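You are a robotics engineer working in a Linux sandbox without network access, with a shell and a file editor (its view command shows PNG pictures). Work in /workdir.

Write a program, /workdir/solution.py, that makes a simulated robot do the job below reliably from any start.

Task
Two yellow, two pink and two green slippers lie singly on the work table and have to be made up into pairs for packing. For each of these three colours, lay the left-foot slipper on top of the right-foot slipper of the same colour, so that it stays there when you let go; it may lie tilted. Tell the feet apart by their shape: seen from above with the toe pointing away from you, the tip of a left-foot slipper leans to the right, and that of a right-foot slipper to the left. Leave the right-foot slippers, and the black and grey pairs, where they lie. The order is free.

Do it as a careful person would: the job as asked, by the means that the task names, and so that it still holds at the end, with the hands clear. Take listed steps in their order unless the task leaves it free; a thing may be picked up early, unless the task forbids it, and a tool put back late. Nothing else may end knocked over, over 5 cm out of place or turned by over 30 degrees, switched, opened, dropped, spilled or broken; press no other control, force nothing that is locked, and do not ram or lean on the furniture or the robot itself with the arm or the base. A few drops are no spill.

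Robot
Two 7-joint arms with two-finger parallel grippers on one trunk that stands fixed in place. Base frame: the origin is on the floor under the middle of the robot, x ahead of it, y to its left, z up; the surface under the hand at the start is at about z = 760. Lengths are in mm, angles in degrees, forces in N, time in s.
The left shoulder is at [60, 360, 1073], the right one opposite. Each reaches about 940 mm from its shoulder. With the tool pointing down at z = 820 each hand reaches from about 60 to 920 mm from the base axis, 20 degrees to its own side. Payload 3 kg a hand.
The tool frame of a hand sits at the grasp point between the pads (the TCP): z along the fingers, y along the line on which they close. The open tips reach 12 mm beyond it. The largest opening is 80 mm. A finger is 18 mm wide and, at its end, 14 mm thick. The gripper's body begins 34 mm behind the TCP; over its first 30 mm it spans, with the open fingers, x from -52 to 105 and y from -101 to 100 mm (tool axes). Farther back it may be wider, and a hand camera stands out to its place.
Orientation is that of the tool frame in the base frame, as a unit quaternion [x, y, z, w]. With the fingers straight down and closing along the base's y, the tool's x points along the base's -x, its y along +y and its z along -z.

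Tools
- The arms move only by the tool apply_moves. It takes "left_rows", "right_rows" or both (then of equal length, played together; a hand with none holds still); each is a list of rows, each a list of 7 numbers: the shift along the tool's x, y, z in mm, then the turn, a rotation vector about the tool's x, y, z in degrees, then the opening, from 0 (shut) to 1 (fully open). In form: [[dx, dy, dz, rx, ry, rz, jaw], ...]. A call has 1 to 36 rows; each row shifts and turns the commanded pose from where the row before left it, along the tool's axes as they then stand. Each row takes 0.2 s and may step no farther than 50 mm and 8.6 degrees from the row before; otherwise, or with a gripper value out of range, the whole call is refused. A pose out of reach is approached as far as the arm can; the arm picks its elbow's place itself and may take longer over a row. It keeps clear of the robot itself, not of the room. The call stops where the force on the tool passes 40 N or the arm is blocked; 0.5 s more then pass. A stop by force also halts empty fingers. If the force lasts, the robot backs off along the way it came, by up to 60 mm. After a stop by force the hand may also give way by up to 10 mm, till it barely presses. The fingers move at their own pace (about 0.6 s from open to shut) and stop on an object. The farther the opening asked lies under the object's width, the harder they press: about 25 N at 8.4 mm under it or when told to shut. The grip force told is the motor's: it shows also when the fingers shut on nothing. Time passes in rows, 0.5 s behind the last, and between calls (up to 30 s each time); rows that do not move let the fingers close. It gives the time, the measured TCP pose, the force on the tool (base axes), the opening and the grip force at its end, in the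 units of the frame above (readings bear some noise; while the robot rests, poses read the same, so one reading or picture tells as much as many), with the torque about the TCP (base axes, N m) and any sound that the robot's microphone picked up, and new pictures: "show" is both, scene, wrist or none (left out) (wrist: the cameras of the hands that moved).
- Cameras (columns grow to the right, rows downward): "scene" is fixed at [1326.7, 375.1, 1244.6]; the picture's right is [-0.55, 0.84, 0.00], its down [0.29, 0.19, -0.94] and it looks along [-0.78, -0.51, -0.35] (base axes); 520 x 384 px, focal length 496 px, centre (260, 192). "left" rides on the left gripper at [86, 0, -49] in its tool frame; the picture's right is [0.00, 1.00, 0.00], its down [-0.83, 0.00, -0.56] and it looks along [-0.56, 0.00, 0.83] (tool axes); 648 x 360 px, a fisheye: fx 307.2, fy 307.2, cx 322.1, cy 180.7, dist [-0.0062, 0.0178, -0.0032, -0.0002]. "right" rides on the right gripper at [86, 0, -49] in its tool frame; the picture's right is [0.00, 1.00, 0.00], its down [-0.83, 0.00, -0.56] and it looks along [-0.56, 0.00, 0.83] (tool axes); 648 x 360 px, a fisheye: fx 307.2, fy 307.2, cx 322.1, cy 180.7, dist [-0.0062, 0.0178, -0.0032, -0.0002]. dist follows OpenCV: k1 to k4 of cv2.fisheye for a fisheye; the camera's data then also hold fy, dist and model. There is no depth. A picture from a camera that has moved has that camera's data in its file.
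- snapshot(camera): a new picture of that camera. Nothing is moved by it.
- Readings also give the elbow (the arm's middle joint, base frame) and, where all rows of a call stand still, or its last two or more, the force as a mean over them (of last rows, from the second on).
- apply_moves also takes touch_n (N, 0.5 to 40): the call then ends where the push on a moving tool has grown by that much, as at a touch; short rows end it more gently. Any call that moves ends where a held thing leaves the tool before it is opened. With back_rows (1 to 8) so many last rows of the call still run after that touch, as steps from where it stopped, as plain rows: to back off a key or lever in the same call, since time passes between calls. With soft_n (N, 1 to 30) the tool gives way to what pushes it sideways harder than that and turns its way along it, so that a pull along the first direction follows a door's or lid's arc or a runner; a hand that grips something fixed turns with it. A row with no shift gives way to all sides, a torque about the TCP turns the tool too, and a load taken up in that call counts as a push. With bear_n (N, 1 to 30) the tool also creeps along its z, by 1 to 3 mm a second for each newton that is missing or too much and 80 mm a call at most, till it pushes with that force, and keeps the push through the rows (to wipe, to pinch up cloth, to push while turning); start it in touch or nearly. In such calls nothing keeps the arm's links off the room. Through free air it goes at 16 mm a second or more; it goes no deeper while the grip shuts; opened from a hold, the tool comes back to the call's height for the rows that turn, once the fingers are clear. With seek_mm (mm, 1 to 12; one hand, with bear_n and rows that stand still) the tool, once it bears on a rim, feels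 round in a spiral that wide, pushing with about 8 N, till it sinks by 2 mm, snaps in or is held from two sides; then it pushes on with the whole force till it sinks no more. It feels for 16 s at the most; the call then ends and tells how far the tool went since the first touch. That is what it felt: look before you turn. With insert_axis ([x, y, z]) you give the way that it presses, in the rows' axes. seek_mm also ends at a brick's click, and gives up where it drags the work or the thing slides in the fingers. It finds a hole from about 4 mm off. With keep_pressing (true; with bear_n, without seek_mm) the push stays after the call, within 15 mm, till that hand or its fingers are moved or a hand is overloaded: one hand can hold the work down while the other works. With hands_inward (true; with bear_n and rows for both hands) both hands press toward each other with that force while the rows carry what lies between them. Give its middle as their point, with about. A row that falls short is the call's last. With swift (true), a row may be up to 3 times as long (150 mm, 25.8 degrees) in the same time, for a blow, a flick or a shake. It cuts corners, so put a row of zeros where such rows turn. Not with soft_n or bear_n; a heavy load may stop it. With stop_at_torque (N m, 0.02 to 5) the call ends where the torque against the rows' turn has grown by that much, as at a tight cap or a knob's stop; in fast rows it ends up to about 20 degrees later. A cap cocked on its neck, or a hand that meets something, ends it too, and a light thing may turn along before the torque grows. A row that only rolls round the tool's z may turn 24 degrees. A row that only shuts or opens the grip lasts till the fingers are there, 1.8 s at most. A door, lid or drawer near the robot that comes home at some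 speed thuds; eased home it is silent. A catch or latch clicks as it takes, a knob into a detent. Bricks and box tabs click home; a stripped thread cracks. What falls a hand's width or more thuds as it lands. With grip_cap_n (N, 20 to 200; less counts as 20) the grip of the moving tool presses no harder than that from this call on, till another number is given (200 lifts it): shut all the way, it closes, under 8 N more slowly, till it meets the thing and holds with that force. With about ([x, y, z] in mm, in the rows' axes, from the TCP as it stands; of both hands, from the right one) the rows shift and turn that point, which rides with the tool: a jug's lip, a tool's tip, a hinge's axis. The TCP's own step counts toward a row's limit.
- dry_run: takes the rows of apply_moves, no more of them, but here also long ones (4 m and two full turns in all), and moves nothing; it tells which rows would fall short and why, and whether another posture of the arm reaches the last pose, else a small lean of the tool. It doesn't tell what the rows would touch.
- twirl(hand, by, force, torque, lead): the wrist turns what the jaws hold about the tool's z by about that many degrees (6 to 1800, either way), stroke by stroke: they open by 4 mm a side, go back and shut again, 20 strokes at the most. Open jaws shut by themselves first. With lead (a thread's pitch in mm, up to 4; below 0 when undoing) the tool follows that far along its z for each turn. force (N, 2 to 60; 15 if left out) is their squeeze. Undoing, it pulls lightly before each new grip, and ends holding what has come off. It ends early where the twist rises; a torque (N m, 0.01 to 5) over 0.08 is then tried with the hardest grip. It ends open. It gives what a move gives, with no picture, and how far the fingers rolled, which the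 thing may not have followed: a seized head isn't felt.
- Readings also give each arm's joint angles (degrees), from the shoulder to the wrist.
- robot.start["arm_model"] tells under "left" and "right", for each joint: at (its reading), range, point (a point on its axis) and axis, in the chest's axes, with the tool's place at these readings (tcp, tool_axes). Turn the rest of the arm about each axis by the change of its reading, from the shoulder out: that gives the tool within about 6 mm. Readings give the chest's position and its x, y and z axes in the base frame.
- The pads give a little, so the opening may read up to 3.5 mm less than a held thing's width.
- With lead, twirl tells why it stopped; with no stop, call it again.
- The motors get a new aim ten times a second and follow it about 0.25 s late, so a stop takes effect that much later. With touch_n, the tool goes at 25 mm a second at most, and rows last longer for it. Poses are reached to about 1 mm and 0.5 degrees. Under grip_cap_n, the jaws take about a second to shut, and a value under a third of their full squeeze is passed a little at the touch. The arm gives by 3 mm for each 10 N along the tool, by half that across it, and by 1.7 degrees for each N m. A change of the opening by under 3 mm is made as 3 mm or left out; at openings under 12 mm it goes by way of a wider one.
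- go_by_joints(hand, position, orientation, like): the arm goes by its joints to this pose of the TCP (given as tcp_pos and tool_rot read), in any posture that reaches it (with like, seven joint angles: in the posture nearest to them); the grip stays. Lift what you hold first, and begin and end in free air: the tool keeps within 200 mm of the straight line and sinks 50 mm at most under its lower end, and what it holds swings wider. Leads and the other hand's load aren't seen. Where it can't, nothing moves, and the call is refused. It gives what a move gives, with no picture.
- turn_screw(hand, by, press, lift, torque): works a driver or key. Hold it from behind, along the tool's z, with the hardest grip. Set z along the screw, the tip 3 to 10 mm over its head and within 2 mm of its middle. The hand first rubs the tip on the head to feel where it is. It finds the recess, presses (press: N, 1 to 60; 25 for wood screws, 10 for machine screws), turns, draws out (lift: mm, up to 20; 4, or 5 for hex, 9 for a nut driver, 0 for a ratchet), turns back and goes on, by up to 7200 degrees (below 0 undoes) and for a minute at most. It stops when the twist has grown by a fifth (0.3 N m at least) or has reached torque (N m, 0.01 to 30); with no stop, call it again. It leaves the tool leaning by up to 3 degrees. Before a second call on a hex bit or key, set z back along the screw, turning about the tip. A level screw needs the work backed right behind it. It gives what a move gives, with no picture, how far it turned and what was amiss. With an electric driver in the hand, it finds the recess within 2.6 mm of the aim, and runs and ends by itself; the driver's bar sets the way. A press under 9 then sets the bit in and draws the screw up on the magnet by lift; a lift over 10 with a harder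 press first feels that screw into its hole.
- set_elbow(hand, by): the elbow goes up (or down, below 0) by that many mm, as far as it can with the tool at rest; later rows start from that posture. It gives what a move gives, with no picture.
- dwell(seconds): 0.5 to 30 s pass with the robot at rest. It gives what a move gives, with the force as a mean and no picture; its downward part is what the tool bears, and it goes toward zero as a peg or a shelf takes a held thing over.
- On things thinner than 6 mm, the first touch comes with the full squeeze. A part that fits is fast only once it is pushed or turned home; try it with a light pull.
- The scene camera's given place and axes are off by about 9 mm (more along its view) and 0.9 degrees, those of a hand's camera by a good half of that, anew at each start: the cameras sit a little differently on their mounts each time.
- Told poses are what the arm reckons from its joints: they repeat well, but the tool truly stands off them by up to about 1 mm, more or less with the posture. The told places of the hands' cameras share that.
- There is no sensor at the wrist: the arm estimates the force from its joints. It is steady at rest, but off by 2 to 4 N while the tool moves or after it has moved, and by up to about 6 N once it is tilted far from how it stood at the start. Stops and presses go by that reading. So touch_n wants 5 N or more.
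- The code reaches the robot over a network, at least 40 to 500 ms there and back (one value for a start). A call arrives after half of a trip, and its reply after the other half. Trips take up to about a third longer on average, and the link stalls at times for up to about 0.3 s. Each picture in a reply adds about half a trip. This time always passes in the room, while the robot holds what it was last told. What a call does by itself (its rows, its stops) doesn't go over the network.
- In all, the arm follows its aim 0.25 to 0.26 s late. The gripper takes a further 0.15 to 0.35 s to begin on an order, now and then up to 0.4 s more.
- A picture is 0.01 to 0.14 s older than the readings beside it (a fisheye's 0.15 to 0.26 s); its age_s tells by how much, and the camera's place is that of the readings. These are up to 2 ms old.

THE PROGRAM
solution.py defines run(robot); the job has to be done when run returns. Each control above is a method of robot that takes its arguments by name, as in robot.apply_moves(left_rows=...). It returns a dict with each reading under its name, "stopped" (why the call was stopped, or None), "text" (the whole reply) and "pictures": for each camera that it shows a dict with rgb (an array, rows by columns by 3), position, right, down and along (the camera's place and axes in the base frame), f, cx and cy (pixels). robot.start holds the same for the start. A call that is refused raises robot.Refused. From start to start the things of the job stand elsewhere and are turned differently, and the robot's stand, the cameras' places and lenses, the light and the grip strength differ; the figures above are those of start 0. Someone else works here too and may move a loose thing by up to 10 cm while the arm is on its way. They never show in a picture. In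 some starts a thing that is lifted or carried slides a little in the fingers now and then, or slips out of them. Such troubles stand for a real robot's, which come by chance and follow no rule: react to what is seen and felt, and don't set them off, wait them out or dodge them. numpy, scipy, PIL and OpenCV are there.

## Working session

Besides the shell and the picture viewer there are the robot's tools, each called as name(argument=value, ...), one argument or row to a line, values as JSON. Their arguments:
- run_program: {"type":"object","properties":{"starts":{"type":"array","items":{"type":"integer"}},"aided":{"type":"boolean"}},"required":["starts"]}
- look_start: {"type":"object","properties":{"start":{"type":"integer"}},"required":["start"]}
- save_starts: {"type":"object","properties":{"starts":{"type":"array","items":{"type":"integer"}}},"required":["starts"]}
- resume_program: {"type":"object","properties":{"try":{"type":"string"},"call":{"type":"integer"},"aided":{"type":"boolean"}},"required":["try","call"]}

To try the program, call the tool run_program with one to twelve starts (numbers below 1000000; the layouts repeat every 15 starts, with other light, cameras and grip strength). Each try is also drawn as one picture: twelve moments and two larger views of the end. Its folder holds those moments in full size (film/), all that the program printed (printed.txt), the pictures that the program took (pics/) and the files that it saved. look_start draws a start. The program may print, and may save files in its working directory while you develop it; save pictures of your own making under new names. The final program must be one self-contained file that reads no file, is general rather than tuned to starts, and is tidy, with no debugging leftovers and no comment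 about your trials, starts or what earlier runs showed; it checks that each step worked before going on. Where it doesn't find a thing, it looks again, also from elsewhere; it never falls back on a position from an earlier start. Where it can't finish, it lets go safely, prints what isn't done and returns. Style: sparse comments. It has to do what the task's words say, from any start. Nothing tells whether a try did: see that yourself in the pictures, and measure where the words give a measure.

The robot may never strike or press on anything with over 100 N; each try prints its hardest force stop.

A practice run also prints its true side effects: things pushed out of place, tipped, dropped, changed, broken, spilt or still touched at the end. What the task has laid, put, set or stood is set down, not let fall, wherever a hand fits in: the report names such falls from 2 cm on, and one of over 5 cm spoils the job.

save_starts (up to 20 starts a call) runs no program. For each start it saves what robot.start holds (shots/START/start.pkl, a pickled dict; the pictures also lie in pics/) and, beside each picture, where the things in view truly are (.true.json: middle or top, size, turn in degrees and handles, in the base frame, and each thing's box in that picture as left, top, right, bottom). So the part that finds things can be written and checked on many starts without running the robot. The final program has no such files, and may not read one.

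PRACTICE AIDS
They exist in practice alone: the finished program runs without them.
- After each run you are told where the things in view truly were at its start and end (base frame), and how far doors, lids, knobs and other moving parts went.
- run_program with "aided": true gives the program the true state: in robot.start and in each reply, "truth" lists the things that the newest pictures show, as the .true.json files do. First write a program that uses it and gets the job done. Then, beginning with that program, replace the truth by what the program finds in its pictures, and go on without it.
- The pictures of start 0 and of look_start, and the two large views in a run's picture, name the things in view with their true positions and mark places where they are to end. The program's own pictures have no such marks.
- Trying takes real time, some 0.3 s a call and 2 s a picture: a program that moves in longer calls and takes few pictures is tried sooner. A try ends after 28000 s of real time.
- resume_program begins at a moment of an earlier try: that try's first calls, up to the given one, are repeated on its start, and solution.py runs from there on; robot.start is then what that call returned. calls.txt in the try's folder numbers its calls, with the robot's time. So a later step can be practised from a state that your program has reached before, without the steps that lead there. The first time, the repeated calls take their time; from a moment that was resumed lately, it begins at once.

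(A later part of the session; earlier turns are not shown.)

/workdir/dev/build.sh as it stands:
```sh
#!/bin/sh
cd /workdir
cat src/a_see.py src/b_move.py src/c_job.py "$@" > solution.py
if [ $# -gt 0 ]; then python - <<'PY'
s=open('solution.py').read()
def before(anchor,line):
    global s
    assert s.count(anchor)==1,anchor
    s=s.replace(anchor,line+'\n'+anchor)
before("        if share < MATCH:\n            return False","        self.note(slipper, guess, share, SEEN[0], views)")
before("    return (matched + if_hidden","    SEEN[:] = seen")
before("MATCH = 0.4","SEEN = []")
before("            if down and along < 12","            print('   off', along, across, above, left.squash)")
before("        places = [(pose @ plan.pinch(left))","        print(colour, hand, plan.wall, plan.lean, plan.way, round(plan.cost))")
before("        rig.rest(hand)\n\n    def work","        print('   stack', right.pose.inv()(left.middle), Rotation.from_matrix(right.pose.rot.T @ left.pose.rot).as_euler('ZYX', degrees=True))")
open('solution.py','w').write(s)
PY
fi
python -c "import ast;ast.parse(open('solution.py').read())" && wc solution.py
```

run_program(
  starts=[3,18,19,21],
  aided=true,
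)

```text
start 3: the program ran to its end; ended at 1212 s after 554 calls; force stops 2, the hardest at 40 N; side effects: none; picture: runs/052_start3/film.png
truly, at the start (base frame, mm): yellow left-foot slipper middle [472.0, -188.0, 798.0], turned -88.0 degrees; yellow right-foot slipper middle [445.0, -337.0, 798.0], turned 101.0 degrees; pink left-foot slipper middle [411.0, 67.0, 796.0], turned -91.0 degrees; pink right-foot slipper middle [368.0, -60.0, 796.0], turned -89.0 degrees; green left-foot slipper middle [747.0, -102.0, 800.0], turned -91.0 degrees; green right-foot slipper middle [783.0, -270.0, 800.0], turned 108.0 degrees; black right-foot slipper middle [643.0, 138.0, 801.0], turned -175.0 degrees; hang tag middle [332.0, 177.0, 766.0], turned -43.0 degrees; hang tag middle [343.0, 204.0, 773.0], turned -126.0 degrees; hang tag middle [325.0, 192.0, 774.0], turned -6.0 degrees; hang tag middle [350.0, 203.0, 765.0], turned 80.0 degrees; hang tag middle [344.0, 212.0, 772.0], turned 63.0 degrees; hang tag middle [328.0, 203.0, 775.0], turned -60.0 degrees; hang tag middle [323.0, 173.0, 764.0], turned -100.0 degrees; black left-foot slipper middle [634.0, 250.0, 832.0], turned 5.0 degrees; hang tag middle [322.0, 204.0, 778.0], turned -115.0 degrees
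truly, at the end (base frame, mm): yellow left-foot slipper middle [472.0, -188.0, 798.0], turned -88.0 degrees; yellow right-foot slipper middle [445.0, -337.0, 798.0], turned 101.0 degrees; pink left-foot slipper middle [411.0, 67.0, 796.0], turned -91.0 degrees; pink right-foot slipper middle [368.0, -60.0, 796.0], turned -89.0 degrees; green left-foot slipper middle [773.0, -120.0, 800.0], turned -83.0 degrees; green right-foot slipper middle [783.0, -270.0, 800.0], turned 108.0 degrees; grey right-foot slipper middle [784.0, 117.0, 800.0], turned 176.0 degrees; black right-foot slipper middle [643.0, 138.0, 801.0], turned -175.0 degrees; grey left-foot slipper middle [793.0, 224.0, 829.0], turned -4.0 degrees; black left-foot slipper middle [634.0, 250.0, 832.0], turned 5.0 degrees; loop tie middle [848.0, -378.0, 760.0]; loop tie middle [804.0, -450.0, 760.0]
right -1 43 20 stopped (right hand): the force on the tool passed its limit at 40 N (th 3.5
{(1, 40, 20): (8, 17, 18), (1, 40, 200): (8, 30, 31), (-1, 40, 20): (8, 17, 18), (-1, 40, 200): (8, 30, 30), (1, 43, 20): (8, 17, 18), (1, 43, 200): (8, 30, 30), (-1, 43, 20): (8, 16, 17), (-1, 43, 200): (8, 30, 31)}

start 18: the program ran to its end; ended at 1215 s after 554 calls; force stops 0; side effects: none; picture: runs/052_start18/film.png
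truly, at the start (base frame, mm): yellow left-foot slipper middle [472.0, -188.0, 798.0], turned -88.0 degrees; yellow right-foot slipper middle [445.0, -337.0, 798.0], turned 101.0 degrees; pink left-foot slipper middle [411.0, 67.0, 796.0], turned -91.0 degrees; pink right-foot slipper middle [368.0, -60.0, 796.0], turned -89.0 degrees; green left-foot slipper middle [747.0, -102.0, 800.0], turned -91.0 degrees; green right-foot slipper middle [783.0, -270.0, 800.0], turned 108.0 degrees; hang tag middle [332.0, 177.0, 766.0], turned -43.0 degrees; hang tag middle [325.0, 192.0, 774.0], turned -6.0 degrees; hang tag middle [323.0, 173.0, 764.0], turned -100.0 degrees; hang tag middle [312.0, 197.0, 778.0], turned -179.0 degrees; hang tag middle [343.0, 204.0, 773.0], turned -126.0 degrees; hang tag middle [322.0, 204.0, 778.0], turned -115.0 degrees; hang tag middle [328.0, 203.0, 775.0], turned -60.0 degrees; hang tag middle [313.0, 184.0, 770.0], turned 175.0 degrees; hang tag middle [307.0, 186.0, 773.0], turned -63.0 degrees; hang tag middle [311.0, 177.0, 767.0], turned -11.0 degrees
truly, at the end (base frame, mm): yellow left-foot slipper middle [472.0, -188.0, 798.0], turned -88.0 degrees; yellow right-foot slipper middle [445.0, -337.0, 798.0], turned 101.0 degrees; pink left-foot slipper middle [411.0, 67.0, 796.0], turned -91.0 degrees; pink right-foot slipper middle [368.0, -60.0, 796.0], turned -89.0 degrees; green left-foot slipper middle [764.0, -109.0, 800.0], turned -78.0 degrees; green right-foot slipper middle [783.0, -270.0, 800.0], turned 108.0 degrees; grey right-foot slipper middle [784.0, 117.0, 800.0], turned 176.0 degrees; black right-foot slipper middle [643.0, 138.0, 801.0], turned -175.0 degrees; grey left-foot slipper middle [793.0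, 224.0, 829.0], turned -4.0 degrees; black left-foot slipper middle [634.0, 250.0, 832.0], turned 5.0 degrees; loop tie middle [848.0, -378.0, 760.0]; loop tie middle [804.0, -450.0, 760.0]
{(1, 40, 20): (8, 17, 18), (1, 40, 200): (8, 31, 31), (-1, 40, 20): (8, 18, 18), (-1, 40, 200): (8, 31, 32), (1, 43, 20): (8, 17, 19), (1, 43, 200): (8, 31, 31), (-1, 43, 20): (8, 18, 19), (-1, 43, 200): (8, 31, 32)}

start 19: the program ran to its end; ended at 804 s after 370 calls; force stops 0; side effects: none; picture: runs/052_start19/film.png
truly, at the start (base frame, mm): yellow left-foot slipper middle [452.0, -58.0, 798.0], turned -91.0 degrees; yellow right-foot slipper middle [406.0, -159.0, 798.0], turned -95.0 degrees; pink left-foot slipper middle [403.0, 199.0, 796.0], turned -94.0 degrees; pink right-foot slipper middle [394.0, 73.0, 796.0], turned -94.0 degrees; green left-foot slipper middle [730.0, 15.0, 800.0], turned -94.0 degrees; green right-foot slipper middle [791.0, -126.0, 800.0], turned 84.0 degrees; loop tie middle [418.0, -349.0, 776.0]; loop tie middle [421.0, -354.0, 778.0]; loop tie middle [419.0, -360.0, 782.0]; loop tie middle [419.0, -361.0, 783.0]; loop tie middle [414.0, -366.0, 783.0]; loop tie middle [412.0, -370.0, 783.0]; loop tie middle [412.0, -372.0, 783.0]; loop tie middle [412.0, -376.0, 782.0]; loop tie middle [408.0, -380.0, 782.0]; tie bundle middle [410.0, -368.0, 772.0]
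truly, at the end (base frame, mm): yellow left-foot slipper middle [452.0, -58.0, 798.0], turned -91.0 degrees; yellow right-foot slipper middle [406.0, -159.0, 798.0], turned -95.0 degrees; pink left-foot slipper middle [403.0, 199.0, 796.0], turned -94.0 degrees; pink right-foot slipper middle [394.0, 73.0, 796.0], turned -94.0 degrees; green left-foot slipper middle [717.0, 12.0, 800.0], turned -87.0 degrees; green right-foot slipper middle [791.0, -126.0, 800.0], turned 84.0 degrees; loop tie middle [819.0, -265.0, 760.0]; loop tie middle [771.0, -335.0, 760.0]; loop tie middle [717.0, -414.0, 760.0]; grey right-foot slipper middle [778.0, 232.0, 800.0], turned 173.0 degrees; black right-foot slipper middle [638.0, 260.0, 801.0], turned -178.0 degrees; grey left-foot slipper middle [791.0, 339.0, 829.0], turned -7.0 degrees; black left-foot slipper middle [634.0, 372.0, 832.0], turned 2.0 degrees; loop tie middle [421.0, -354.0, 778.0]; loop tie middle [419.0, -360.0, 782.0]; loop tie middle [419.0, -361.0, 783.0]
a green slipper has been moved
{(1, 40, 20): (8, 16, 17), (1, 40, 200): (8, 28, 28), (1, 43, 20): (8, 16, 16), (1, 43, 200): (8, 28, 28), (-1, 40, 20): (4, 16, 17), (-1, 40, 200): (4, 28, 29)}

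start 21: the program ran to its end; ended at 1258 s after 554 calls; force stops 0; side effects: none; picture: runs/052_start21/film.png
truly, at the start (base frame, mm): yellow left-foot slipper middle [441.0, -198.0, 798.0], turned -93.0 degrees; yellow right-foot slipper middle [391.0, -297.0, 798.0], turned -97.0 degrees; pink left-foot slipper middle [401.0, 60.0, 796.0], turned -96.0 degrees; pink right-foot slipper middle [387.0, -65.0, 796.0], turned -96.0 degrees; green left-foot slipper middle [722.0, -136.0, 800.0], turned -96.0 degrees; green right-foot slipper middle [747.0, -300.0, 800.0], turned 91.0 degrees; loop tie middle [396.0, -487.0, 776.0]; loop tie middle [398.0, -493.0, 778.0]; loop tie middle [396.0, -499.0, 782.0]; loop tie middle [396.0, -500.0, 783.0]; loop tie middle [391.0, -504.0, 783.0]; loop tie middle [389.0, -508.0, 783.0]; loop tie middle [389.0, -510.0, 783.0]; loop tie middle [388.0, -514.0, 782.0]; loop tie middle [384.0, -518.0, 782.0]; tie bundle middle [387.0, -506.0, 772.0]
truly, at the end (base frame, mm): yellow left-foot slipper middle [441.0, -198.0, 798.0], turned -93.0 degrees; yellow right-foot slipper middle [391.0, -297.0, 798.0], turned -97.0 degrees; pink left-foot slipper middle [401.0, 60.0, 796.0], turned -96.0 degrees; pink right-foot slipper middle [387.0, -65.0, 796.0], turned -96.0 degrees; green left-foot slipper middle [747.0, -141.0, 800.0], turned -89.0 degrees; green right-foot slipper middle [747.0, -300.0, 800.0], turned 91.0 degrees; grey right-foot slipper middle [778.0, 79.0, 800.0], turned 171.0 degrees; black right-foot slipper middle [638.0, 112.0, 801.0], turned 180.0 degrees; grey left-foot slipper middle [795.0, 185.0, 829.0], turned -9.0 degrees; black left-foot slipper middle [639.0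, 225.0, 832.0], turned 0.0 degrees; loop tie middle [799.0, -419.0, 760.0]; loop tie middle [749.0, -487.0, 760.0]
{(1, 40, 20): (8, 18, 19), (1, 40, 200): (8, 31, 31), (-1, 40, 20): (8, 17, 19), (-1, 40, 200): (8, 31, 32), (1, 43, 20): (8, 18, 20), (1, 43, 200): (8, 31, 31), (-1, 43, 20): (8, 18, 19), (-1, 43, 200): (8, 31, 31)}
```

```bash
cd /workdir && grep -B3 -A1 "stop: .*passed its limit" runs/052_start3/said.txt | cut -c1-170
```

```text
      call 64 t 133.2 right rows 1 {} from [756.4 -60.3 806.8] to [756.3 -60.3 806.7] force [-1.4  0.3 -3.3] open 22.0 joints [  36.6   53.8  -21.4   96.   -36.5  -10.8 -
      call 66 t 135.1 right rows 1 {} from [756.4 -60.3 806.8] to [757.6 -57.4 806.1] force [-1.8  2.5 -2.4] open 22.0 joints [  38.7   54.5  -23.4   95.4  -36.4   -9.9 -
      call 67 t 136.4 right rows 1 {'grip_cap_n': 200} from [757.6 -57.4 806.1] to [757.1 -57.1 806.1] force [-1.4  1.6 -3. ] open 5.3 joints [  39.9   54.9  -24.9   95.6
   t 146 stop: stopped in row 1 (right hand): the force on the tool passed its limit at 40 N (the readings are from after the stop); the commanded pose is now the measure
      call 69 t 145.9 right rows 1 {} from [757.4 -57.  805.8] to [757.9 -56.6 805.7] force [-1.3 -0.6 -3.1] open 21.7 joints [  39.9   55.1  -24.9   95.4  -35.9  -10.7 -
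--
      call 508 t 1103.1 right rows 1 {} from [ 788.7 -160.1  806.8] to [ 788.7 -160.2  806.8] force [-0.7  0.1 -2.5] open 21.7 joints [  42.8   57.5  -34.2   98.9  -19.4 
      call 510 t 1105.0 right rows 1 {} from [ 788.7 -160.1  806.8] to [ 787.5 -160.1  805.9] force [-1.3 -0.2 -3. ] open 21.7 joints [  39.1   55.6  -30.1   98.7  -21.6 
      call 511 t 1106.7 right rows 1 {'grip_cap_n': 20} from [ 787.5 -160.1  805.9] to [ 787.5 -160.2  806.1] force [-1.6 -0.7 -3.5] open 6.1 joints [  39.5   55.7  -30.5
   t 1110 stop: stopped (right hand): the force on the tool passed its limit at 40 N (the readings are from after the stop); the commanded pose is now the measured one
right -1 43 20 stopped (right hand): the force on the tool passed its limit at 40 N (th 3.5
```

```bash
cd /workdir && dev/build.sh && md5sum solution.py && diff tmp/final_v1.py solution.py; awk 'length>120' solution.py; python -m pyflakes solution.py 2>&1 | head; grep -n "open(\|pickle\|truth\|print(" solution.py
```

```text
 1136  6198 51376 solution.py
5a6c2f8bb7742f31c66de3b79d4d4cc5  solution.py
722a723
> LEAN_COSTS = {10: 12, 20: 3, 30: 0, 40: 0.5, 43: 1, 46: 2, 50: 3}
727c728
<     x, y, z, roll = PINCHES[lean]
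---
>     x, y, z, roll = (np.interp(lean, list(PINCHES), column) for column in zip(*PINCHES.values()))
746,747c747,754
< def clearance(hand, pose, opening, points):
<     """The least distance from the hand to the points and the table; below 0 if they overlap."""
---
> def wrist_clearance(pose, points):
>     """The least distance from the forearm's bulging end to the points, on whichever side of the hand it stands."""
>     x, y, z = pose.back(207).inv()(points).T
>     return np.hypot(np.maximum(np.hypot(x, y) - 120, 0), z).min() - 58
> 
> 
> def clearance(pose, opening, points):
>     """The least distance from the hand and wrist to the points and the table; below 0 if they overlap."""
749,750c756
<     room = min(pose(box_corners(boxes))[..., 2].min() - TABLE,
<                np.linalg.norm(points - wrist(hand, pose), axis=1).min() - 75)
---
>     room = min(pose(box_corners(boxes))[..., 2].min() - TABLE, wrist_clearance(pose, points))
786c792
<         room = min(clearance(hand, pose, PINCH_OPENING, around)
---
>         room = min(clearance(pose, PINCH_OPENING, around)
789a796
>         wrist_room = min(wrist_clearance(pose, around) for pose in poses)
792c799
<         self.cost = (max(12 - room, 0) + {10: 12, 20: 3, 30: 0, 40: 0.5, 50: 3}[self.lean]
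---
>         self.cost = (max(12 - room, 0) + max(25 - wrist_room, 0) / 2 + LEAN_COSTS[self.lean]
800c807
<     choices = itertools.product(SIDE, (1, -1), PINCHES, ways)
---
>     choices = itertools.product(SIDE, (1, -1), LEAN_COSTS, ways)
846c853
<             if all(reachable(hand, pose, 700) and clearance(hand, pose, 0, cloud(others)) > 0
---
>             if all(reachable(hand, pose, 700) and clearance(pose, 0, cloud(others)) > 0
966,967c973,974
<         spots = [self.homes[left.colour] @ Pose(turn('z', half_turn), [0, 0, 0]) + [-shift, 0, 0]
<                  for half_turn in (0, 180) for shift in (0, 25, 50)]
---
>         spots = [self.homes[left.colour] @ Pose(turn('z', half_turn), [0, 0, 0]) + [shift, 0, 0]
>                  for half_turn in (0, 180) for shift in (0, -25, 25, -50, 50)]
980c987,988
<             options.append((plan.cost + best_plan(left.at(spot), right, others).cost, plan))
---
>             astray = np.linalg.norm(spot.pos - self.homes[colour].pos)
>             options.append((plan.cost + best_plan(left.at(spot), right, others).cost + astray / 10, plan))
995c1003
<             rig.move(hand, rig.tool(hand) + shift, step=6, bear_n=9)
---
>             rig.move(hand, rig.tool(hand) + shift, step=3.5, bear_n=9)
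1018c1026
<             raise Blocked('the fingers met something before the strap')
---
>             raise Blocked('the hand was stopped before it reached the strap')
python3.13: No module named pyflakes
383:def footprint(colour, heading):
397:            stamp = footprint(colour, heading) | footprint(colour, heading + 180)
1122:                    print(setback)
1132:        print(setback)
1136:        print(f'{colour} pair:', 'done' if job.done(colour) else 'NOT done')
```

run_program(
  starts=[600,601,602,603,604,605,606,607,608,609,610,611],
)

```text
start 600: the program ran to its end; ended at 322 s after 205 calls; force stops 0; side effects: none; picture: runs/053_start600/film.png
truly, at the start (base frame, mm): yellow left-foot slipper middle [512.0, -94.0, 798.0], turned -86.0 degrees; yellow right-foot slipper middle [475.0, -198.0, 798.0], turned -90.0 degrees; pink left-foot slipper middle [440.0, 158.0, 796.0], turned -89.0 degrees; pink right-foot slipper middle [410.0, 42.0, 796.0], turned -86.0 degrees; green left-foot slipper middle [783.0, 3.0, 800.0], turned -89.0 degrees; green right-foot slipper middle [832.0, -167.0, 800.0], turned -94.0 degrees; black right-foot slipper middle [669.0, 239.0, 801.0], turned -173.0 degrees; black left-foot slipper middle [656.0, 351.0, 832.0], turned 7.0 degrees; grey right-foot slipper middle [811.0, 223.0, 800.0], turned 178.0 degrees; grey left-foot slipper middle [815.0, 331.0, 829.0], turned -2.0 degrees; loop tie middle [503.0, -387.0, 776.0]; loop tie middle [505.0, -398.0, 782.0]; loop tie middle [506.0, -391.0, 778.0]; loop tie middle [505.0, -399.0, 783.0]; loop tie middle [500.0, -404.0, 783.0]; loop tie middle [499.0, -408.0, 783.0]
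truly, at the end (base frame, mm): yellow left-foot slipper middle [454.0, -193.0, 864.0], turned -92.0 degrees; yellow right-foot slipper middle [476.0, -200.0, 798.0], turned -90.0 degrees; pink left-foot slipper middle [393.0, 47.0, 859.0], turned -90.0 degrees; pink right-foot slipper middle [411.0, 43.0, 796.0], turned -86.0 degrees; green left-foot slipper middle [812.0, -164.0, 870.0], turned -96.0 degrees; green right-foot slipper middle [833.0, -167.0, 800.0], turned -94.0 degrees; loop tie middle [499.0, -408.0, 783.0]; loop tie middle [500.0, -404.0, 783.0]; loop tie middle [499.0, -410.0, 783.0]; loop tie middle [499.0, -414.0, 782.0]; loop tie middle [505.0, -399.0, 783.0]; loop tie middle [496.0, -418.0, 782.0]; loop tie middle [505.0, -398.0, 782.0]; loop tie middle [506.0, -391.0, 778.0]; loop tie middle [503.0, -387.0, 776.0]; clear plastic bag middle [513.0, -422.0, 777.0]
a pink slipper has been moved
green pair: done
yellow pair: done
pink pair: done

start 601: the program ran to its end; ended at 245 s after 177 calls; force stops 0; side effects: none; picture: runs/053_start601/film.png
truly, at the start (base frame, mm): yellow left-foot slipper middle [506.0, -48.0, 798.0], turned -82.0 degrees; yellow right-foot slipper middle [415.0, -206.0, 798.0], turned 86.0 degrees; pink left-foot slipper middle [414.0, 198.0, 796.0], turned -85.0 degrees; pink right-foot slipper middle [426.0, 72.0, 796.0], turned -85.0 degrees; green left-foot slipper middle [768.0, 71.0, 800.0], turned -85.0 degrees; green right-foot slipper middle [781.0, -70.0, 800.0], turned -85.0 degrees; loop tie middle [523.0, -352.0, 783.0]; loop tie middle [523.0, -351.0, 782.0]; loop tie middle [524.0, -344.0, 778.0]; loop tie middle [519.0, -357.0, 783.0]; loop tie middle [521.0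, -340.0, 776.0]; loop tie middle [518.0, -362.0, 783.0]; loop tie middle [519.0, -364.0, 783.0]; loop tie middle [519.0, -368.0, 782.0]; loop tie middle [516.0, -372.0, 782.0]; clear plastic bag middle [533.0, -374.0, 777.0]
truly, at the end (base frame, mm): yellow left-foot slipper middle [427.0, -206.0, 866.0], turned -93.0 degrees; yellow right-foot slipper middle [415.0, -206.0, 798.0], turned 86.0 degrees; pink left-foot slipper middle [406.0, 74.0, 858.0], turned -86.0 degrees; pink right-foot slipper middle [427.0, 72.0, 796.0], turned -85.0 degrees; green left-foot slipper middle [761.0, -70.0, 870.0], turned -85.0 degrees; green right-foot slipper middle [783.0, -69.0, 800.0], turned -84.0 degrees; loop tie middle [516.0, -372.0, 782.0]; loop tie middle [518.0, -362.0, 783.0]; loop tie middle [519.0, -364.0, 783.0]; loop tie middle [519.0, -368.0, 782.0]; loop tie middle [519.0, -357.0, 783.0]; loop tie middle [523.0, -352.0, 783.0]; loop tie middle [523.0, -351.0, 782.0]; clear plastic bag middle [533.0, -374.0, 777.0]; loop tie middle [524.0, -344.0, 778.0]; black left-foot slipper middle [614.0, 407.0, 832.0], turned 11.0 degrees
green pair: done
yellow pair: done
pink pair: done

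start 602: the program ran to its end; ended at 246 s after 170 calls; force stops 0; side effects: none; picture: runs/053_start602/film.png
truly, at the start (base frame, mm): yellow left-foot slipper middle [429.0, -144.0, 798.0], turned -89.0 degrees; yellow right-foot slipper middle [385.0, -278.0, 798.0], turned 85.0 degrees; pink left-foot slipper middle [369.0, 111.0, 796.0], turned -92.0 degrees; pink right-foot slipper middle [365.0, -15.0, 796.0], turned -92.0 degrees; green left-foot slipper middle [704.0, -59.0, 800.0], turned -92.0 degrees; green right-foot slipper middle [700.0, -200.0, 800.0], turned -92.0 degrees; grey right-foot slipper middle [743.0, 159.0, 800.0], turned 175.0 degrees; black right-foot slipper middle [602.0, 181.0, 801.0], turned -176.0 degrees; grey left-foot slipper middle [752.0, 266.0, 829.0], turned -5.0 degrees; black left-foot slipper middle [593.0, 294.0, 832.0], turned 4.0 degrees; loop tie middle [408.0, -448.0, 783.0]; loop tie middle [407.0, -447.0, 782.0]; loop tie middle [409.0, -441.0, 778.0]; loop tie middle [403.0, -453.0, 783.0]; loop tie middle [401.0, -457.0, 783.0]; loop tie middle [406.0, -436.0, 776.0]
truly, at the end (base frame, mm): yellow left-foot slipper middle [396.0, -279.0, 867.0], turned -94.0 degrees; yellow right-foot slipper middle [384.0, -278.0, 798.0], turned 85.0 degrees; pink left-foot slipper middle [346.0, -9.0, 858.0], turned -94.0 degrees; pink right-foot slipper middle [366.0, -15.0, 796.0], turned -92.0 degrees; green left-foot slipper middle [678.0, -196.0, 870.0], turned -93.0 degrees; green right-foot slipper middle [700.0, -200.0, 800.0], turned -92.0 degrees; loop tie middle [408.0, -448.0, 783.0]; loop tie middle [407.0, -447.0, 782.0]; loop tie middle [403.0, -453.0, 783.0]; loop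 tie middle [401.0, -457.0, 783.0]; loop tie middle [401.0, -459.0, 783.0]; loop tie middle [409.0, -441.0, 778.0]; loop tie middle [401.0, -463.0, 782.0]; loop tie middle [406.0, -436.0, 776.0]; loop tie middle [397.0, -467.0, 782.0]; clear plastic bag middle [414.0, -471.0, 777.0]
green pair: done
yellow pair: done
pink pair: done

start 603: the program ran to its end; ended at 258 s after 182 calls; force stops 0; side effects: none; picture: runs/053_start603/film.png
truly, at the start (base frame, mm): yellow left-foot slipper middle [472.0, -188.0, 798.0], turned -88.0 degrees; yellow right-foot slipper middle [445.0, -337.0, 798.0], turned 101.0 degrees; pink left-foot slipper middle [411.0, 66.0, 796.0], turned -91.0 degrees; pink right-foot slipper middle [368.0, -60.0, 796.0], turned -89.0 degrees; green left-foot slipper middle [747.0, -102.0, 800.0], turned -91.0 degrees; green right-foot slipper middle [783.0, -270.0, 800.0], turned 108.0 degrees; black right-foot slipper middle [643.0, 138.0, 801.0], turned -175.0 degrees; hang tag middle [332.0, 177.0, 766.0], turned -43.0 degrees; hang tag middle [343.0, 204.0, 773.0], turned -126.0 degrees; hang tag middle [325.0, 192.0, 774.0], turned -6.0 degrees; hang tag middle [350.0, 203.0, 765.0], turned 80.0 degrees; hang tag middle [344.0, 212.0, 772.0], turned 63.0 degrees; hang tag middle [328.0, 203.0, 775.0], turned -60.0 degrees; hang tag middle [323.0, 173.0, 764.0], turned -100.0 degrees; black left-foot slipper middle [634.0, 250.0, 832.0], turned 5.0 degrees; hang tag middle [322.0, 203.0, 778.0], turned -115.0 degrees
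truly, at the end (base frame, mm): yellow left-foot slipper middle [456.0, -333.0, 866.0], turned -78.0 degrees; yellow right-foot slipper middle [445.0, -338.0, 798.0], turned 101.0 degrees; pink left-foot slipper middle [348.0, -51.0, 858.0], turned -90.0 degrees; pink right-foot slipper middle [368.0, -59.0, 796.0], turned -89.0 degrees; green left-foot slipper middle [794.0, -262.0, 872.0], turned -71.0 degrees; green right-foot slipper middle [782.0, -269.0, 800.0], turned 108.0 degrees; loop tie middle [452.0, -491.0, 782.0]; loop tie middle [453.0, -492.0, 783.0]; loop tie middle [448.0, -497.0, 783.0]; loop tie middle [454.0, -485.0, 778.0]; loop tie middle [446.0, -501.0, 783.0]; loop tie middle [451.0, -480.0, 776.0]; loop tie middle [447.0, -503.0, 783.0]; loop tie middle [446.0, -508.0, 782.0]; loop tie middle [443.0, -511.0, 782.0]; clear plastic bag middle [459.0, -515.0, 777.0]
green pair: done
yellow pair: done
pink pair: done

start 604: the program ran to its end; ended at 297 s after 201 calls; force stops 0; side effects: none; picture: runs/053_start604/film.png
truly, at the start (base frame, mm): yellow left-foot slipper middle [452.0, -58.0, 798.0], turned -91.0 degrees; yellow right-foot slipper middle [406.0, -159.0, 798.0], turned -95.0 degrees; pink left-foot slipper middle [403.0, 199.0, 796.0], turned -94.0 degrees; pink right-foot slipper middle [394.0, 73.0, 796.0], turned -94.0 degrees; green left-foot slipper middle [730.0, 15.0, 800.0], turned -94.0 degrees; green right-foot slipper middle [791.0, -127.0, 800.0], turned 84.0 degrees; black left-foot slipper middle [634.0, 372.0, 832.0], turned 2.0 degrees; black right-foot slipper middle [638.0, 260.0, 801.0], turned -178.0 degrees; beige tray middle [393.0, 384.0, 767.0], turned -94.0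 degrees; hang tag middle [341.0, 339.0, 773.0], turned -129.0 degrees; hang tag middle [343.0, 348.0, 772.0], turned 61.0 degrees; hang tag middle [353.0, 349.0, 766.0], turned -120.0 degrees; hang tag middle [348.0, 338.0, 765.0], turned 78.0 degrees; hang tag middle [342.0, 364.0, 772.0], turned 99.0 degrees; hang tag middle [326.0, 339.0, 775.0], turned -62.0 degrees; hang tag middle [322.0, 328.0, 774.0], turned -9.0 degrees
truly, at the end (base frame, mm): yellow left-foot slipper middle [386.0, -153.0, 865.0], turned -96.0 degrees; yellow right-foot slipper middle [406.0, -159.0, 798.0], turned -95.0 degrees; pink left-foot slipper middle [377.0, 80.0, 859.0], turned -96.0 degrees; pink right-foot slipper middle [394.0, 73.0, 796.0], turned -94.0 degrees; green left-foot slipper middle [803.0, -129.0, 873.0], turned -98.0 degrees; green right-foot slipper middle [791.0, -126.0, 800.0], turned 84.0 degrees; loop tie middle [412.0, -370.0, 783.0]; loop tie middle [412.0, -372.0, 783.0]; loop tie middle [414.0, -366.0, 783.0]; loop tie middle [411.0, -376.0, 782.0]; loop tie middle [419.0, -361.0, 783.0]; loop tie middle [419.0, -360.0, 782.0]; loop tie middle [408.0, -380.0, 782.0]; clear plastic bag middle [424.0, -385.0, 777.0]; loop tie middle [421.0, -354.0, 778.0]; loop tie middle [418.0, -349.0, 776.0]
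truly, parts that move: spray bottle trigger turns from 0 (shut) to 20 (open) degrees: -0 at the start, -0 to -0 on the way, -0 at the end
a green slipper has been moved
green pair: done
yellow pair: done
pink pair: done

start 605: the program ran to its end; ended at 262 s after 169 calls; force stops 0; side effects: none; picture: runs/053_start605/film.png
truly, at the start (base frame, mm): yellow left-foot slipper middle [487.0, -77.0, 798.0], turned -93.0 degrees; yellow right-foot slipper middle [423.0, -230.0, 798.0], turned -91.0 degrees; pink left-foot slipper middle [445.0, 181.0, 796.0], turned -96.0 degrees; pink right-foot slipper middle [433.0, 56.0, 796.0], turned -96.0 degrees; green left-foot slipper middle [767.0, -12.0, 800.0], turned -96.0 degrees; green right-foot slipper middle [813.0, -164.0, 800.0], turned -107.0 degrees; loop tie middle [445.0, -378.0, 782.0]; loop tie middle [445.0, -379.0, 783.0]; loop tie middle [447.0, -372.0, 778.0]; loop tie middle [445.0, -367.0, 776.0]; loop tie middle [440.0, -384.0, 783.0]; loop tie middle [438.0, -388.0, 783.0]; loop tie middle [438.0, -390.0, 783.0]; loop tie middle [438.0, -394.0, 782.0]; loop tie middle [798.0, -363.0, 760.0]; clear plastic bag middle [450.0, -403.0, 777.0]
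truly, at the end (base frame, mm): yellow left-foot slipper middle [413.0, -226.0, 867.0], turned 90.0 degrees; yellow right-foot slipper middle [423.0, -230.0, 798.0], turned -91.0 degrees; pink left-foot slipper middle [413.0, 59.0, 858.0], turned -97.0 degrees; pink right-foot slipper middle [433.0, 56.0, 796.0], turned -96.0 degrees; green left-foot slipper middle [796.0, -152.0, 870.0], turned -109.0 degrees; green right-foot slipper middle [813.0, -164.0, 800.0], turned -107.0 degrees; loop tie middle [438.0, -388.0, 783.0]; loop tie middle [440.0, -384.0, 783.0]; loop tie middle [438.0, -390.0, 783.0]; loop tie middle [445.0, -379.0, 783.0]; loop tie middle [438.0, -394.0, 782.0]; loop tie middle [445.0, -378.0, 782.0]; loop tie middle [434.0, -397.0, 782.0]; loop tie middle [447.0, -372.0, 778.0]; clear plastic bag middle [450.0, -403.0, 777.0]; loop tie middle [445.0, -367.0, 776.0]
green pair: done
yellow pair: done
pink pair: done

start 606: the program ran to its end; ended at 254 s after 175 calls; force stops 0; side effects: none; picture: runs/053_start606/film.png
truly, at the start (base frame, mm): yellow left-foot slipper middle [441.0, -198.0, 798.0], turned -93.0 degrees; yellow right-foot slipper middle [391.0, -297.0, 798.0], turned -97.0 degrees; pink left-foot slipper middle [401.0, 60.0, 796.0], turned -96.0 degrees; pink right-foot slipper middle [387.0, -65.0, 796.0], turned -96.0 degrees; green left-foot slipper middle [722.0, -136.0, 800.0], turned -96.0 degrees; green right-foot slipper middle [747.0, -300.0, 800.0], turned 91.0 degrees; black right-foot slipper middle [638.0, 112.0, 801.0], turned 180.0 degrees; black left-foot slipper middle [639.0, 225.0, 832.0], turned 0.0 degrees; loop tie middle [396.0, -487.0, 776.0]; loop tie middle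 [398.0, -493.0, 778.0]; loop tie middle [396.0, -499.0, 782.0]; loop tie middle [396.0, -500.0, 783.0]; loop tie middle [391.0, -504.0, 783.0]; loop tie middle [389.0, -508.0, 783.0]; loop tie middle [389.0, -510.0, 783.0]; loop tie middle [388.0, -514.0, 782.0]
truly, at the end (base frame, mm): yellow left-foot slipper middle [379.0, -295.0, 867.0], turned 84.0 degrees; yellow right-foot slipper middle [391.0, -297.0, 798.0], turned -97.0 degrees; pink left-foot slipper middle [371.0, -58.0, 859.0], turned -99.0 degrees; pink right-foot slipper middle [387.0, -65.0, 796.0], turned -96.0 degrees; green left-foot slipper middle [760.0, -294.0, 872.0], turned -88.0 degrees; green right-foot slipper middle [746.0, -299.0, 800.0], turned 91.0 degrees; loop tie middle [396.0, -499.0, 782.0]; loop tie middle [396.0, -500.0, 783.0]; loop tie middle [398.0, -493.0, 778.0]; loop tie middle [391.0, -504.0, 783.0]; loop tie middle [396.0, -487.0, 776.0]; loop tie middle [389.0, -508.0, 783.0]; loop tie middle [389.0, -510.0, 783.0]; loop tie middle [388.0, -514.0, 782.0]; loop tie middle [384.0, -518.0, 782.0]; clear plastic bag middle [401.0, -523.0, 777.0]
green pair: done
yellow pair: done
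pink pair: done

start 607: the program ran to its end; ended at 447 s after 246 calls; force stops 0; side effects: none; picture: runs/053_start607/film.png
truly, at the start (base frame, mm): yellow left-foot slipper middle [483.0, -5.0, 798.0], turned -81.0 degrees; yellow right-foot slipper middle [456.0, -113.0, 798.0], turned -85.0 degrees; pink left-foot slipper middle [390.0, 239.0, 796.0], turned -84.0 degrees; pink right-foot slipper middle [403.0, 114.0, 796.0], turned -84.0 degrees; green left-foot slipper middle [800.0, 126.0, 800.0], turned 101.0 degrees; green right-foot slipper middle [848.0, -46.0, 801.0], turned 114.0 degrees; black right-foot slipper middle [610.0, 340.0, 801.0], turned -168.0 degrees; black left-foot slipper middle [587.0, 450.0, 832.0], turned 12.0 degrees; loop tie middle [504.0, -309.0, 782.0]; loop tie middle [504.0, -310.0, 783.0]; loop tie middle [505.0, -302.0, 778.0]; loop tie middle [501.0, -298.0, 776.0]; loop tie middle [500.0, -315.0, 783.0]; loop tie middle [499.0, -319.0, 783.0]; loop tie middle [500.0, -321.0, 783.0]; grey right-foot slipper middle [753.0, 338.0, 800.0], turned -177.0 degrees
truly, at the end (base frame, mm): yellow left-foot slipper middle [434.0, -110.0, 864.0], turned -86.0 degrees; yellow right-foot slipper middle [458.0, -114.0, 798.0], turned -85.0 degrees; pink left-foot slipper middle [384.0, 113.0, 858.0], turned -86.0 degrees; pink right-foot slipper middle [403.0, 114.0, 796.0], turned -84.0 degrees; green left-foot slipper middle [857.0, -41.0, 873.0], turned -66.0 degrees; green right-foot slipper middle [847.0, -46.0, 800.0], turned 114.0 degrees; loop tie middle [497.0, -330.0, 782.0]; black left-foot slipper middle [587.0, 450.0, 832.0], turned 12.0 degrees; loop tie middle [500.0,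 -326.0, 782.0]; loop tie middle [500.0, -321.0, 783.0]; loop tie middle [499.0, -319.0, 783.0]; loop tie middle [500.0, -315.0, 783.0]; loop tie middle [504.0, -310.0, 783.0]; loop tie middle [504.0, -309.0, 782.0]; clear plastic bag middle [514.0, -331.0, 777.0]; loop tie middle [505.0, -302.0, 778.0]
truly, parts that move: spray bottle trigger turns from 0 (shut) to 20 (open) degrees: -0 at the start, -0 to -0 on the way, -0 at the end
a green slipper has been moved
green pair: done
yellow pair: done
pink pair: done

start 608: the program ran to its end; ended at 249 s after 174 calls; force stops 0; side effects: none; picture: runs/053_start608/film.png
truly, at the start (base frame, mm): yellow left-foot slipper middle [427.0, -151.0, 798.0], turned -89.0 degrees; yellow right-foot slipper middle [384.0, -253.0, 798.0], turned -93.0 degrees; pink left-foot slipper middle [369.0, 104.0, 796.0], turned -92.0 degrees; pink right-foot slipper middle [364.0, -22.0, 796.0], turned -92.0 degrees; green left-foot slipper middle [754.0, -70.0, 800.0], turned -96.0 degrees; green right-foot slipper middle [698.0, -209.0, 800.0], turned -92.0 degrees; black right-foot slipper middle [602.0, 173.0, 801.0], turned -176.0 degrees; black left-foot slipper middle [594.0, 286.0, 832.0], turned 4.0 degrees; loop tie middle [404.0, -455.0, 783.0]; loop tie middle [404.0, -454.0, 782.0]; loop tie middle [399.0, -460.0, 783.0]; loop tie middle [406.0, -447.0, 778.0]; loop tie middle [398.0, -464.0, 783.0]; loop tie middle [398.0, -466.0, 783.0]; loop tie middle [403.0, -443.0, 776.0]; loop tie middle [397.0, -470.0, 782.0]
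truly, at the end (base frame, mm): yellow left-foot slipper middle [363.0, -246.0, 864.0], turned -90.0 degrees; yellow right-foot slipper middle [385.0, -254.0, 798.0], turned -93.0 degrees; pink left-foot slipper middle [345.0, -16.0, 858.0], turned -94.0 degrees; pink right-foot slipper middle [365.0, -22.0, 796.0], turned -92.0 degrees; green left-foot slipper middle [676.0, -203.0, 870.0], turned -93.0 degrees; green right-foot slipper middle [698.0, -209.0, 800.0], turned -92.0 degrees; loop tie middle [404.0, -455.0, 783.0]; loop tie middle [404.0, -454.0, 782.0]; loop tie middle [399.0, -460.0, 783.0]; loop tie middle [398.0, -464.0, 783.0]; loop tie middle [398.0, -466.0, 783.0]; loop tie middle [406.0, -447.0, 778.0]; loop tie middle [397.0, -470.0, 782.0]; loop tie middle [403.0, -443.0, 776.0]; loop tie middle [394.0, -474.0, 782.0]; clear plastic bag middle [411.0, -478.0, 777.0]
green pair: done
yellow pair: done
pink pair: done

start 609: the program ran to its end; ended at 244 s after 169 calls; force stops 0; side effects: none; picture: runs/053_start609/film.png
truly, at the start (base frame, mm): yellow left-foot slipper middle [502.0, -209.0, 798.0], turned -92.0 degrees; yellow right-foot slipper middle [455.0, -309.0, 798.0], turned -96.0 degrees; pink left-foot slipper middle [456.0, 48.0, 796.0], turned -95.0 degrees; pink right-foot slipper middle [445.0, -77.0, 796.0], turned -95.0 degrees; green left-foot slipper middle [781.0, -139.0, 800.0], turned -95.0 degrees; green right-foot slipper middle [884.0, -309.0, 800.0], turned -85.0 degrees; loop tie middle [466.0, -511.0, 782.0]; loop tie middle [466.0, -512.0, 783.0]; loop tie middle [465.0, -499.0, 776.0]; loop tie middle [460.0, -516.0, 783.0]; loop tie middle [468.0, -504.0, 778.0];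 loop tie middle [459.0, -521.0, 783.0]; loop tie middle [459.0, -523.0, 783.0]; loop tie middle [458.0, -527.0, 782.0]; loop tie middle [455.0, -530.0, 782.0]; hang tag middle [377.0, 179.0, 774.0], turned -9.0 degrees
truly, at the end (base frame, mm): yellow left-foot slipper middle [434.0, -302.0, 864.0], turned -95.0 degrees; yellow right-foot slipper middle [455.0, -310.0, 798.0], turned -96.0 degrees; pink left-foot slipper middle [428.0, -70.0, 859.0], turned -97.0 degrees; pink right-foot slipper middle [445.0, -77.0, 796.0], turned -95.0 degrees; green left-foot slipper middle [862.0, -305.0, 870.0], turned -86.0 degrees; green right-foot slipper middle [884.0, -309.0, 800.0], turned -85.0 degrees; loop tie middle [466.0, -511.0, 782.0]; loop tie middle [466.0, -512.0, 783.0]; loop tie middle [460.0, -516.0, 783.0]; loop tie middle [468.0, -504.0, 778.0]; loop tie middle [465.0, -499.0, 776.0]; loop tie middle [459.0, -521.0, 783.0]; loop tie middle [459.0, -523.0, 783.0]; loop tie middle [458.0, -527.0, 782.0]; loop tie middle [455.0, -530.0, 782.0]; tie bundle middle [457.0, -518.0, 772.0]
green pair: done
yellow pair: done
pink pair: done

start 610: the program ran to its end; ended at 302 s after 209 calls; force stops 0; side effects: none; picture: runs/053_start610/film.png
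truly, at the start (base frame, mm): yellow left-foot slipper middle [490.0, -83.0, 798.0], turned -84.0 degrees; yellow right-foot slipper middle [488.0, -250.0, 798.0], turned 98.0 degrees; pink left-foot slipper middle [408.0, 165.0, 796.0], turned -87.0 degrees; pink right-foot slipper middle [415.0, 39.0, 796.0], turned -87.0 degrees; green left-foot slipper middle [757.0, 25.0, 800.0], turned -87.0 degrees; green right-foot slipper middle [801.0, -102.0, 800.0], turned -89.0 degrees; loop tie middle [496.0, -388.0, 783.0]; loop tie middle [496.0, -387.0, 782.0]; loop tie middle [492.0, -393.0, 783.0]; loop tie middle [497.0, -381.0, 778.0]; loop tie middle [491.0, -398.0, 783.0]; loop tie middle [491.0, -400.0, 783.0]; loop tie middle [494.0, -376.0, 776.0]; loop tie middle [491.0, -404.0, 782.0]; loop tie middle [488.0, -408.0, 782.0]; clear plastic bag middle [505.0, -411.0, 776.0]
truly, at the end (base frame, mm): yellow left-foot slipper middle [499.0, -248.0, 867.0], turned -82.0 degrees; yellow right-foot slipper middle [488.0, -250.0, 798.0], turned 98.0 degrees; pink left-foot slipper middle [394.0, 43.0, 858.0], turned -91.0 degrees; pink right-foot slipper middle [415.0, 39.0, 796.0], turned -87.0 degrees; green left-foot slipper middle [780.0, -97.0, 870.0], turned -90.0 degrees; green right-foot slipper middle [801.0, -102.0, 800.0], turned -89.0 degrees; loop tie middle [491.0, -398.0, 783.0]; loop tie middle [492.0, -393.0, 783.0]; loop tie middle [491.0, -400.0, 783.0]; loop tie middle [491.0, -404.0, 782.0]; loop tie middle [488.0, -408.0, 782.0]; loop tie middle [496.0, -388.0, 783.0]; loop tie middle [496.0, -387.0, 782.0]; loop tie middle [497.0, -381.0, 778.0]; loop tie middle [494.0, -376.0, 776.0]; clear plastic bag middle [505.0, -411.0, 776.0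]
truly, parts that move: desk fan vanes turns from 0 (shut) to 180 (open) degrees: -0 at the start, -0 to -0 on the way, -0 at the end
a green slipper has been moved
green pair: done
yellow pair: done
pink pair: done

start 611: the program ran to its end; ended at 292 s after 187 calls; force stops 0; side effects: none; picture: runs/053_start611/film.png
truly, at the start (base frame, mm): yellow left-foot slipper middle [474.0, -215.0, 798.0], turned -93.0 degrees; yellow right-foot slipper middle [424.0, -314.0, 798.0], turned -97.0 degrees; pink left-foot slipper middle [432.0, 44.0, 796.0], turned -96.0 degrees; pink right-foot slipper middle [419.0, -82.0, 796.0], turned -96.0 degrees; green left-foot slipper middle [754.0, -149.0, 800.0], turned -96.0 degrees; green right-foot slipper middle [827.0, -324.0, 800.0], turned 95.0 degrees; black left-foot slipper middle [668.0, 210.0, 832.0], turned 0.0 degrees; loop tie middle [431.0, -516.0, 782.0]; loop tie middle [431.0, -517.0, 783.0]; loop tie middle [434.0, -509.0, 778.0]; black right-foot slipper middle [668.0, 98.0, 801.0], turned -180.0 degrees; loop tie middle [431.0, -504.0, 776.0]; loop tie middle [426.0, -521.0, 783.0]; hang tag middle [374.0, 186.0, 773.0], turned -131.0 degrees; loop tie middle [425.0, -525.0, 783.0]; hang tag middle [376.0, 194.0, 772.0], turned 59.0 degrees
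truly, at the end (base frame, mm): yellow left-foot slipper middle [403.0, -305.0, 863.0], turned -94.0 degrees; yellow right-foot slipper middle [426.0, -316.0, 798.0], turned -97.0 degrees; pink left-foot slipper middle [402.0, -71.0, 859.0], turned -99.0 degrees; pink right-foot slipper middle [419.0, -82.0, 796.0], turned -96.0 degrees; green left-foot slipper middle [839.0, -322.0, 873.0], turned -85.0 degrees; green right-foot slipper middle [827.0, -324.0, 800.0], turned 95.0 degrees; loop tie middle [431.0, -516.0, 782.0]; loop tie middle [431.0, -517.0, 783.0]; loop tie middle [426.0, -521.0, 783.0]; loop tie middle [434.0, -509.0, 778.0]; loop tie middle [431.0, -504.0, 776.0]; loop tie middle [425.0, -525.0, 783.0]; loop tie middle [425.0, -527.0, 783.0]; loop tie middle [424.0, -531.0, 782.0]; loop tie middle [420.0, -535.0, 782.0]; clear plastic bag middle [437.0, -540.0, 777.0]
green pair: done
yellow pair: done
pink pair: done
```

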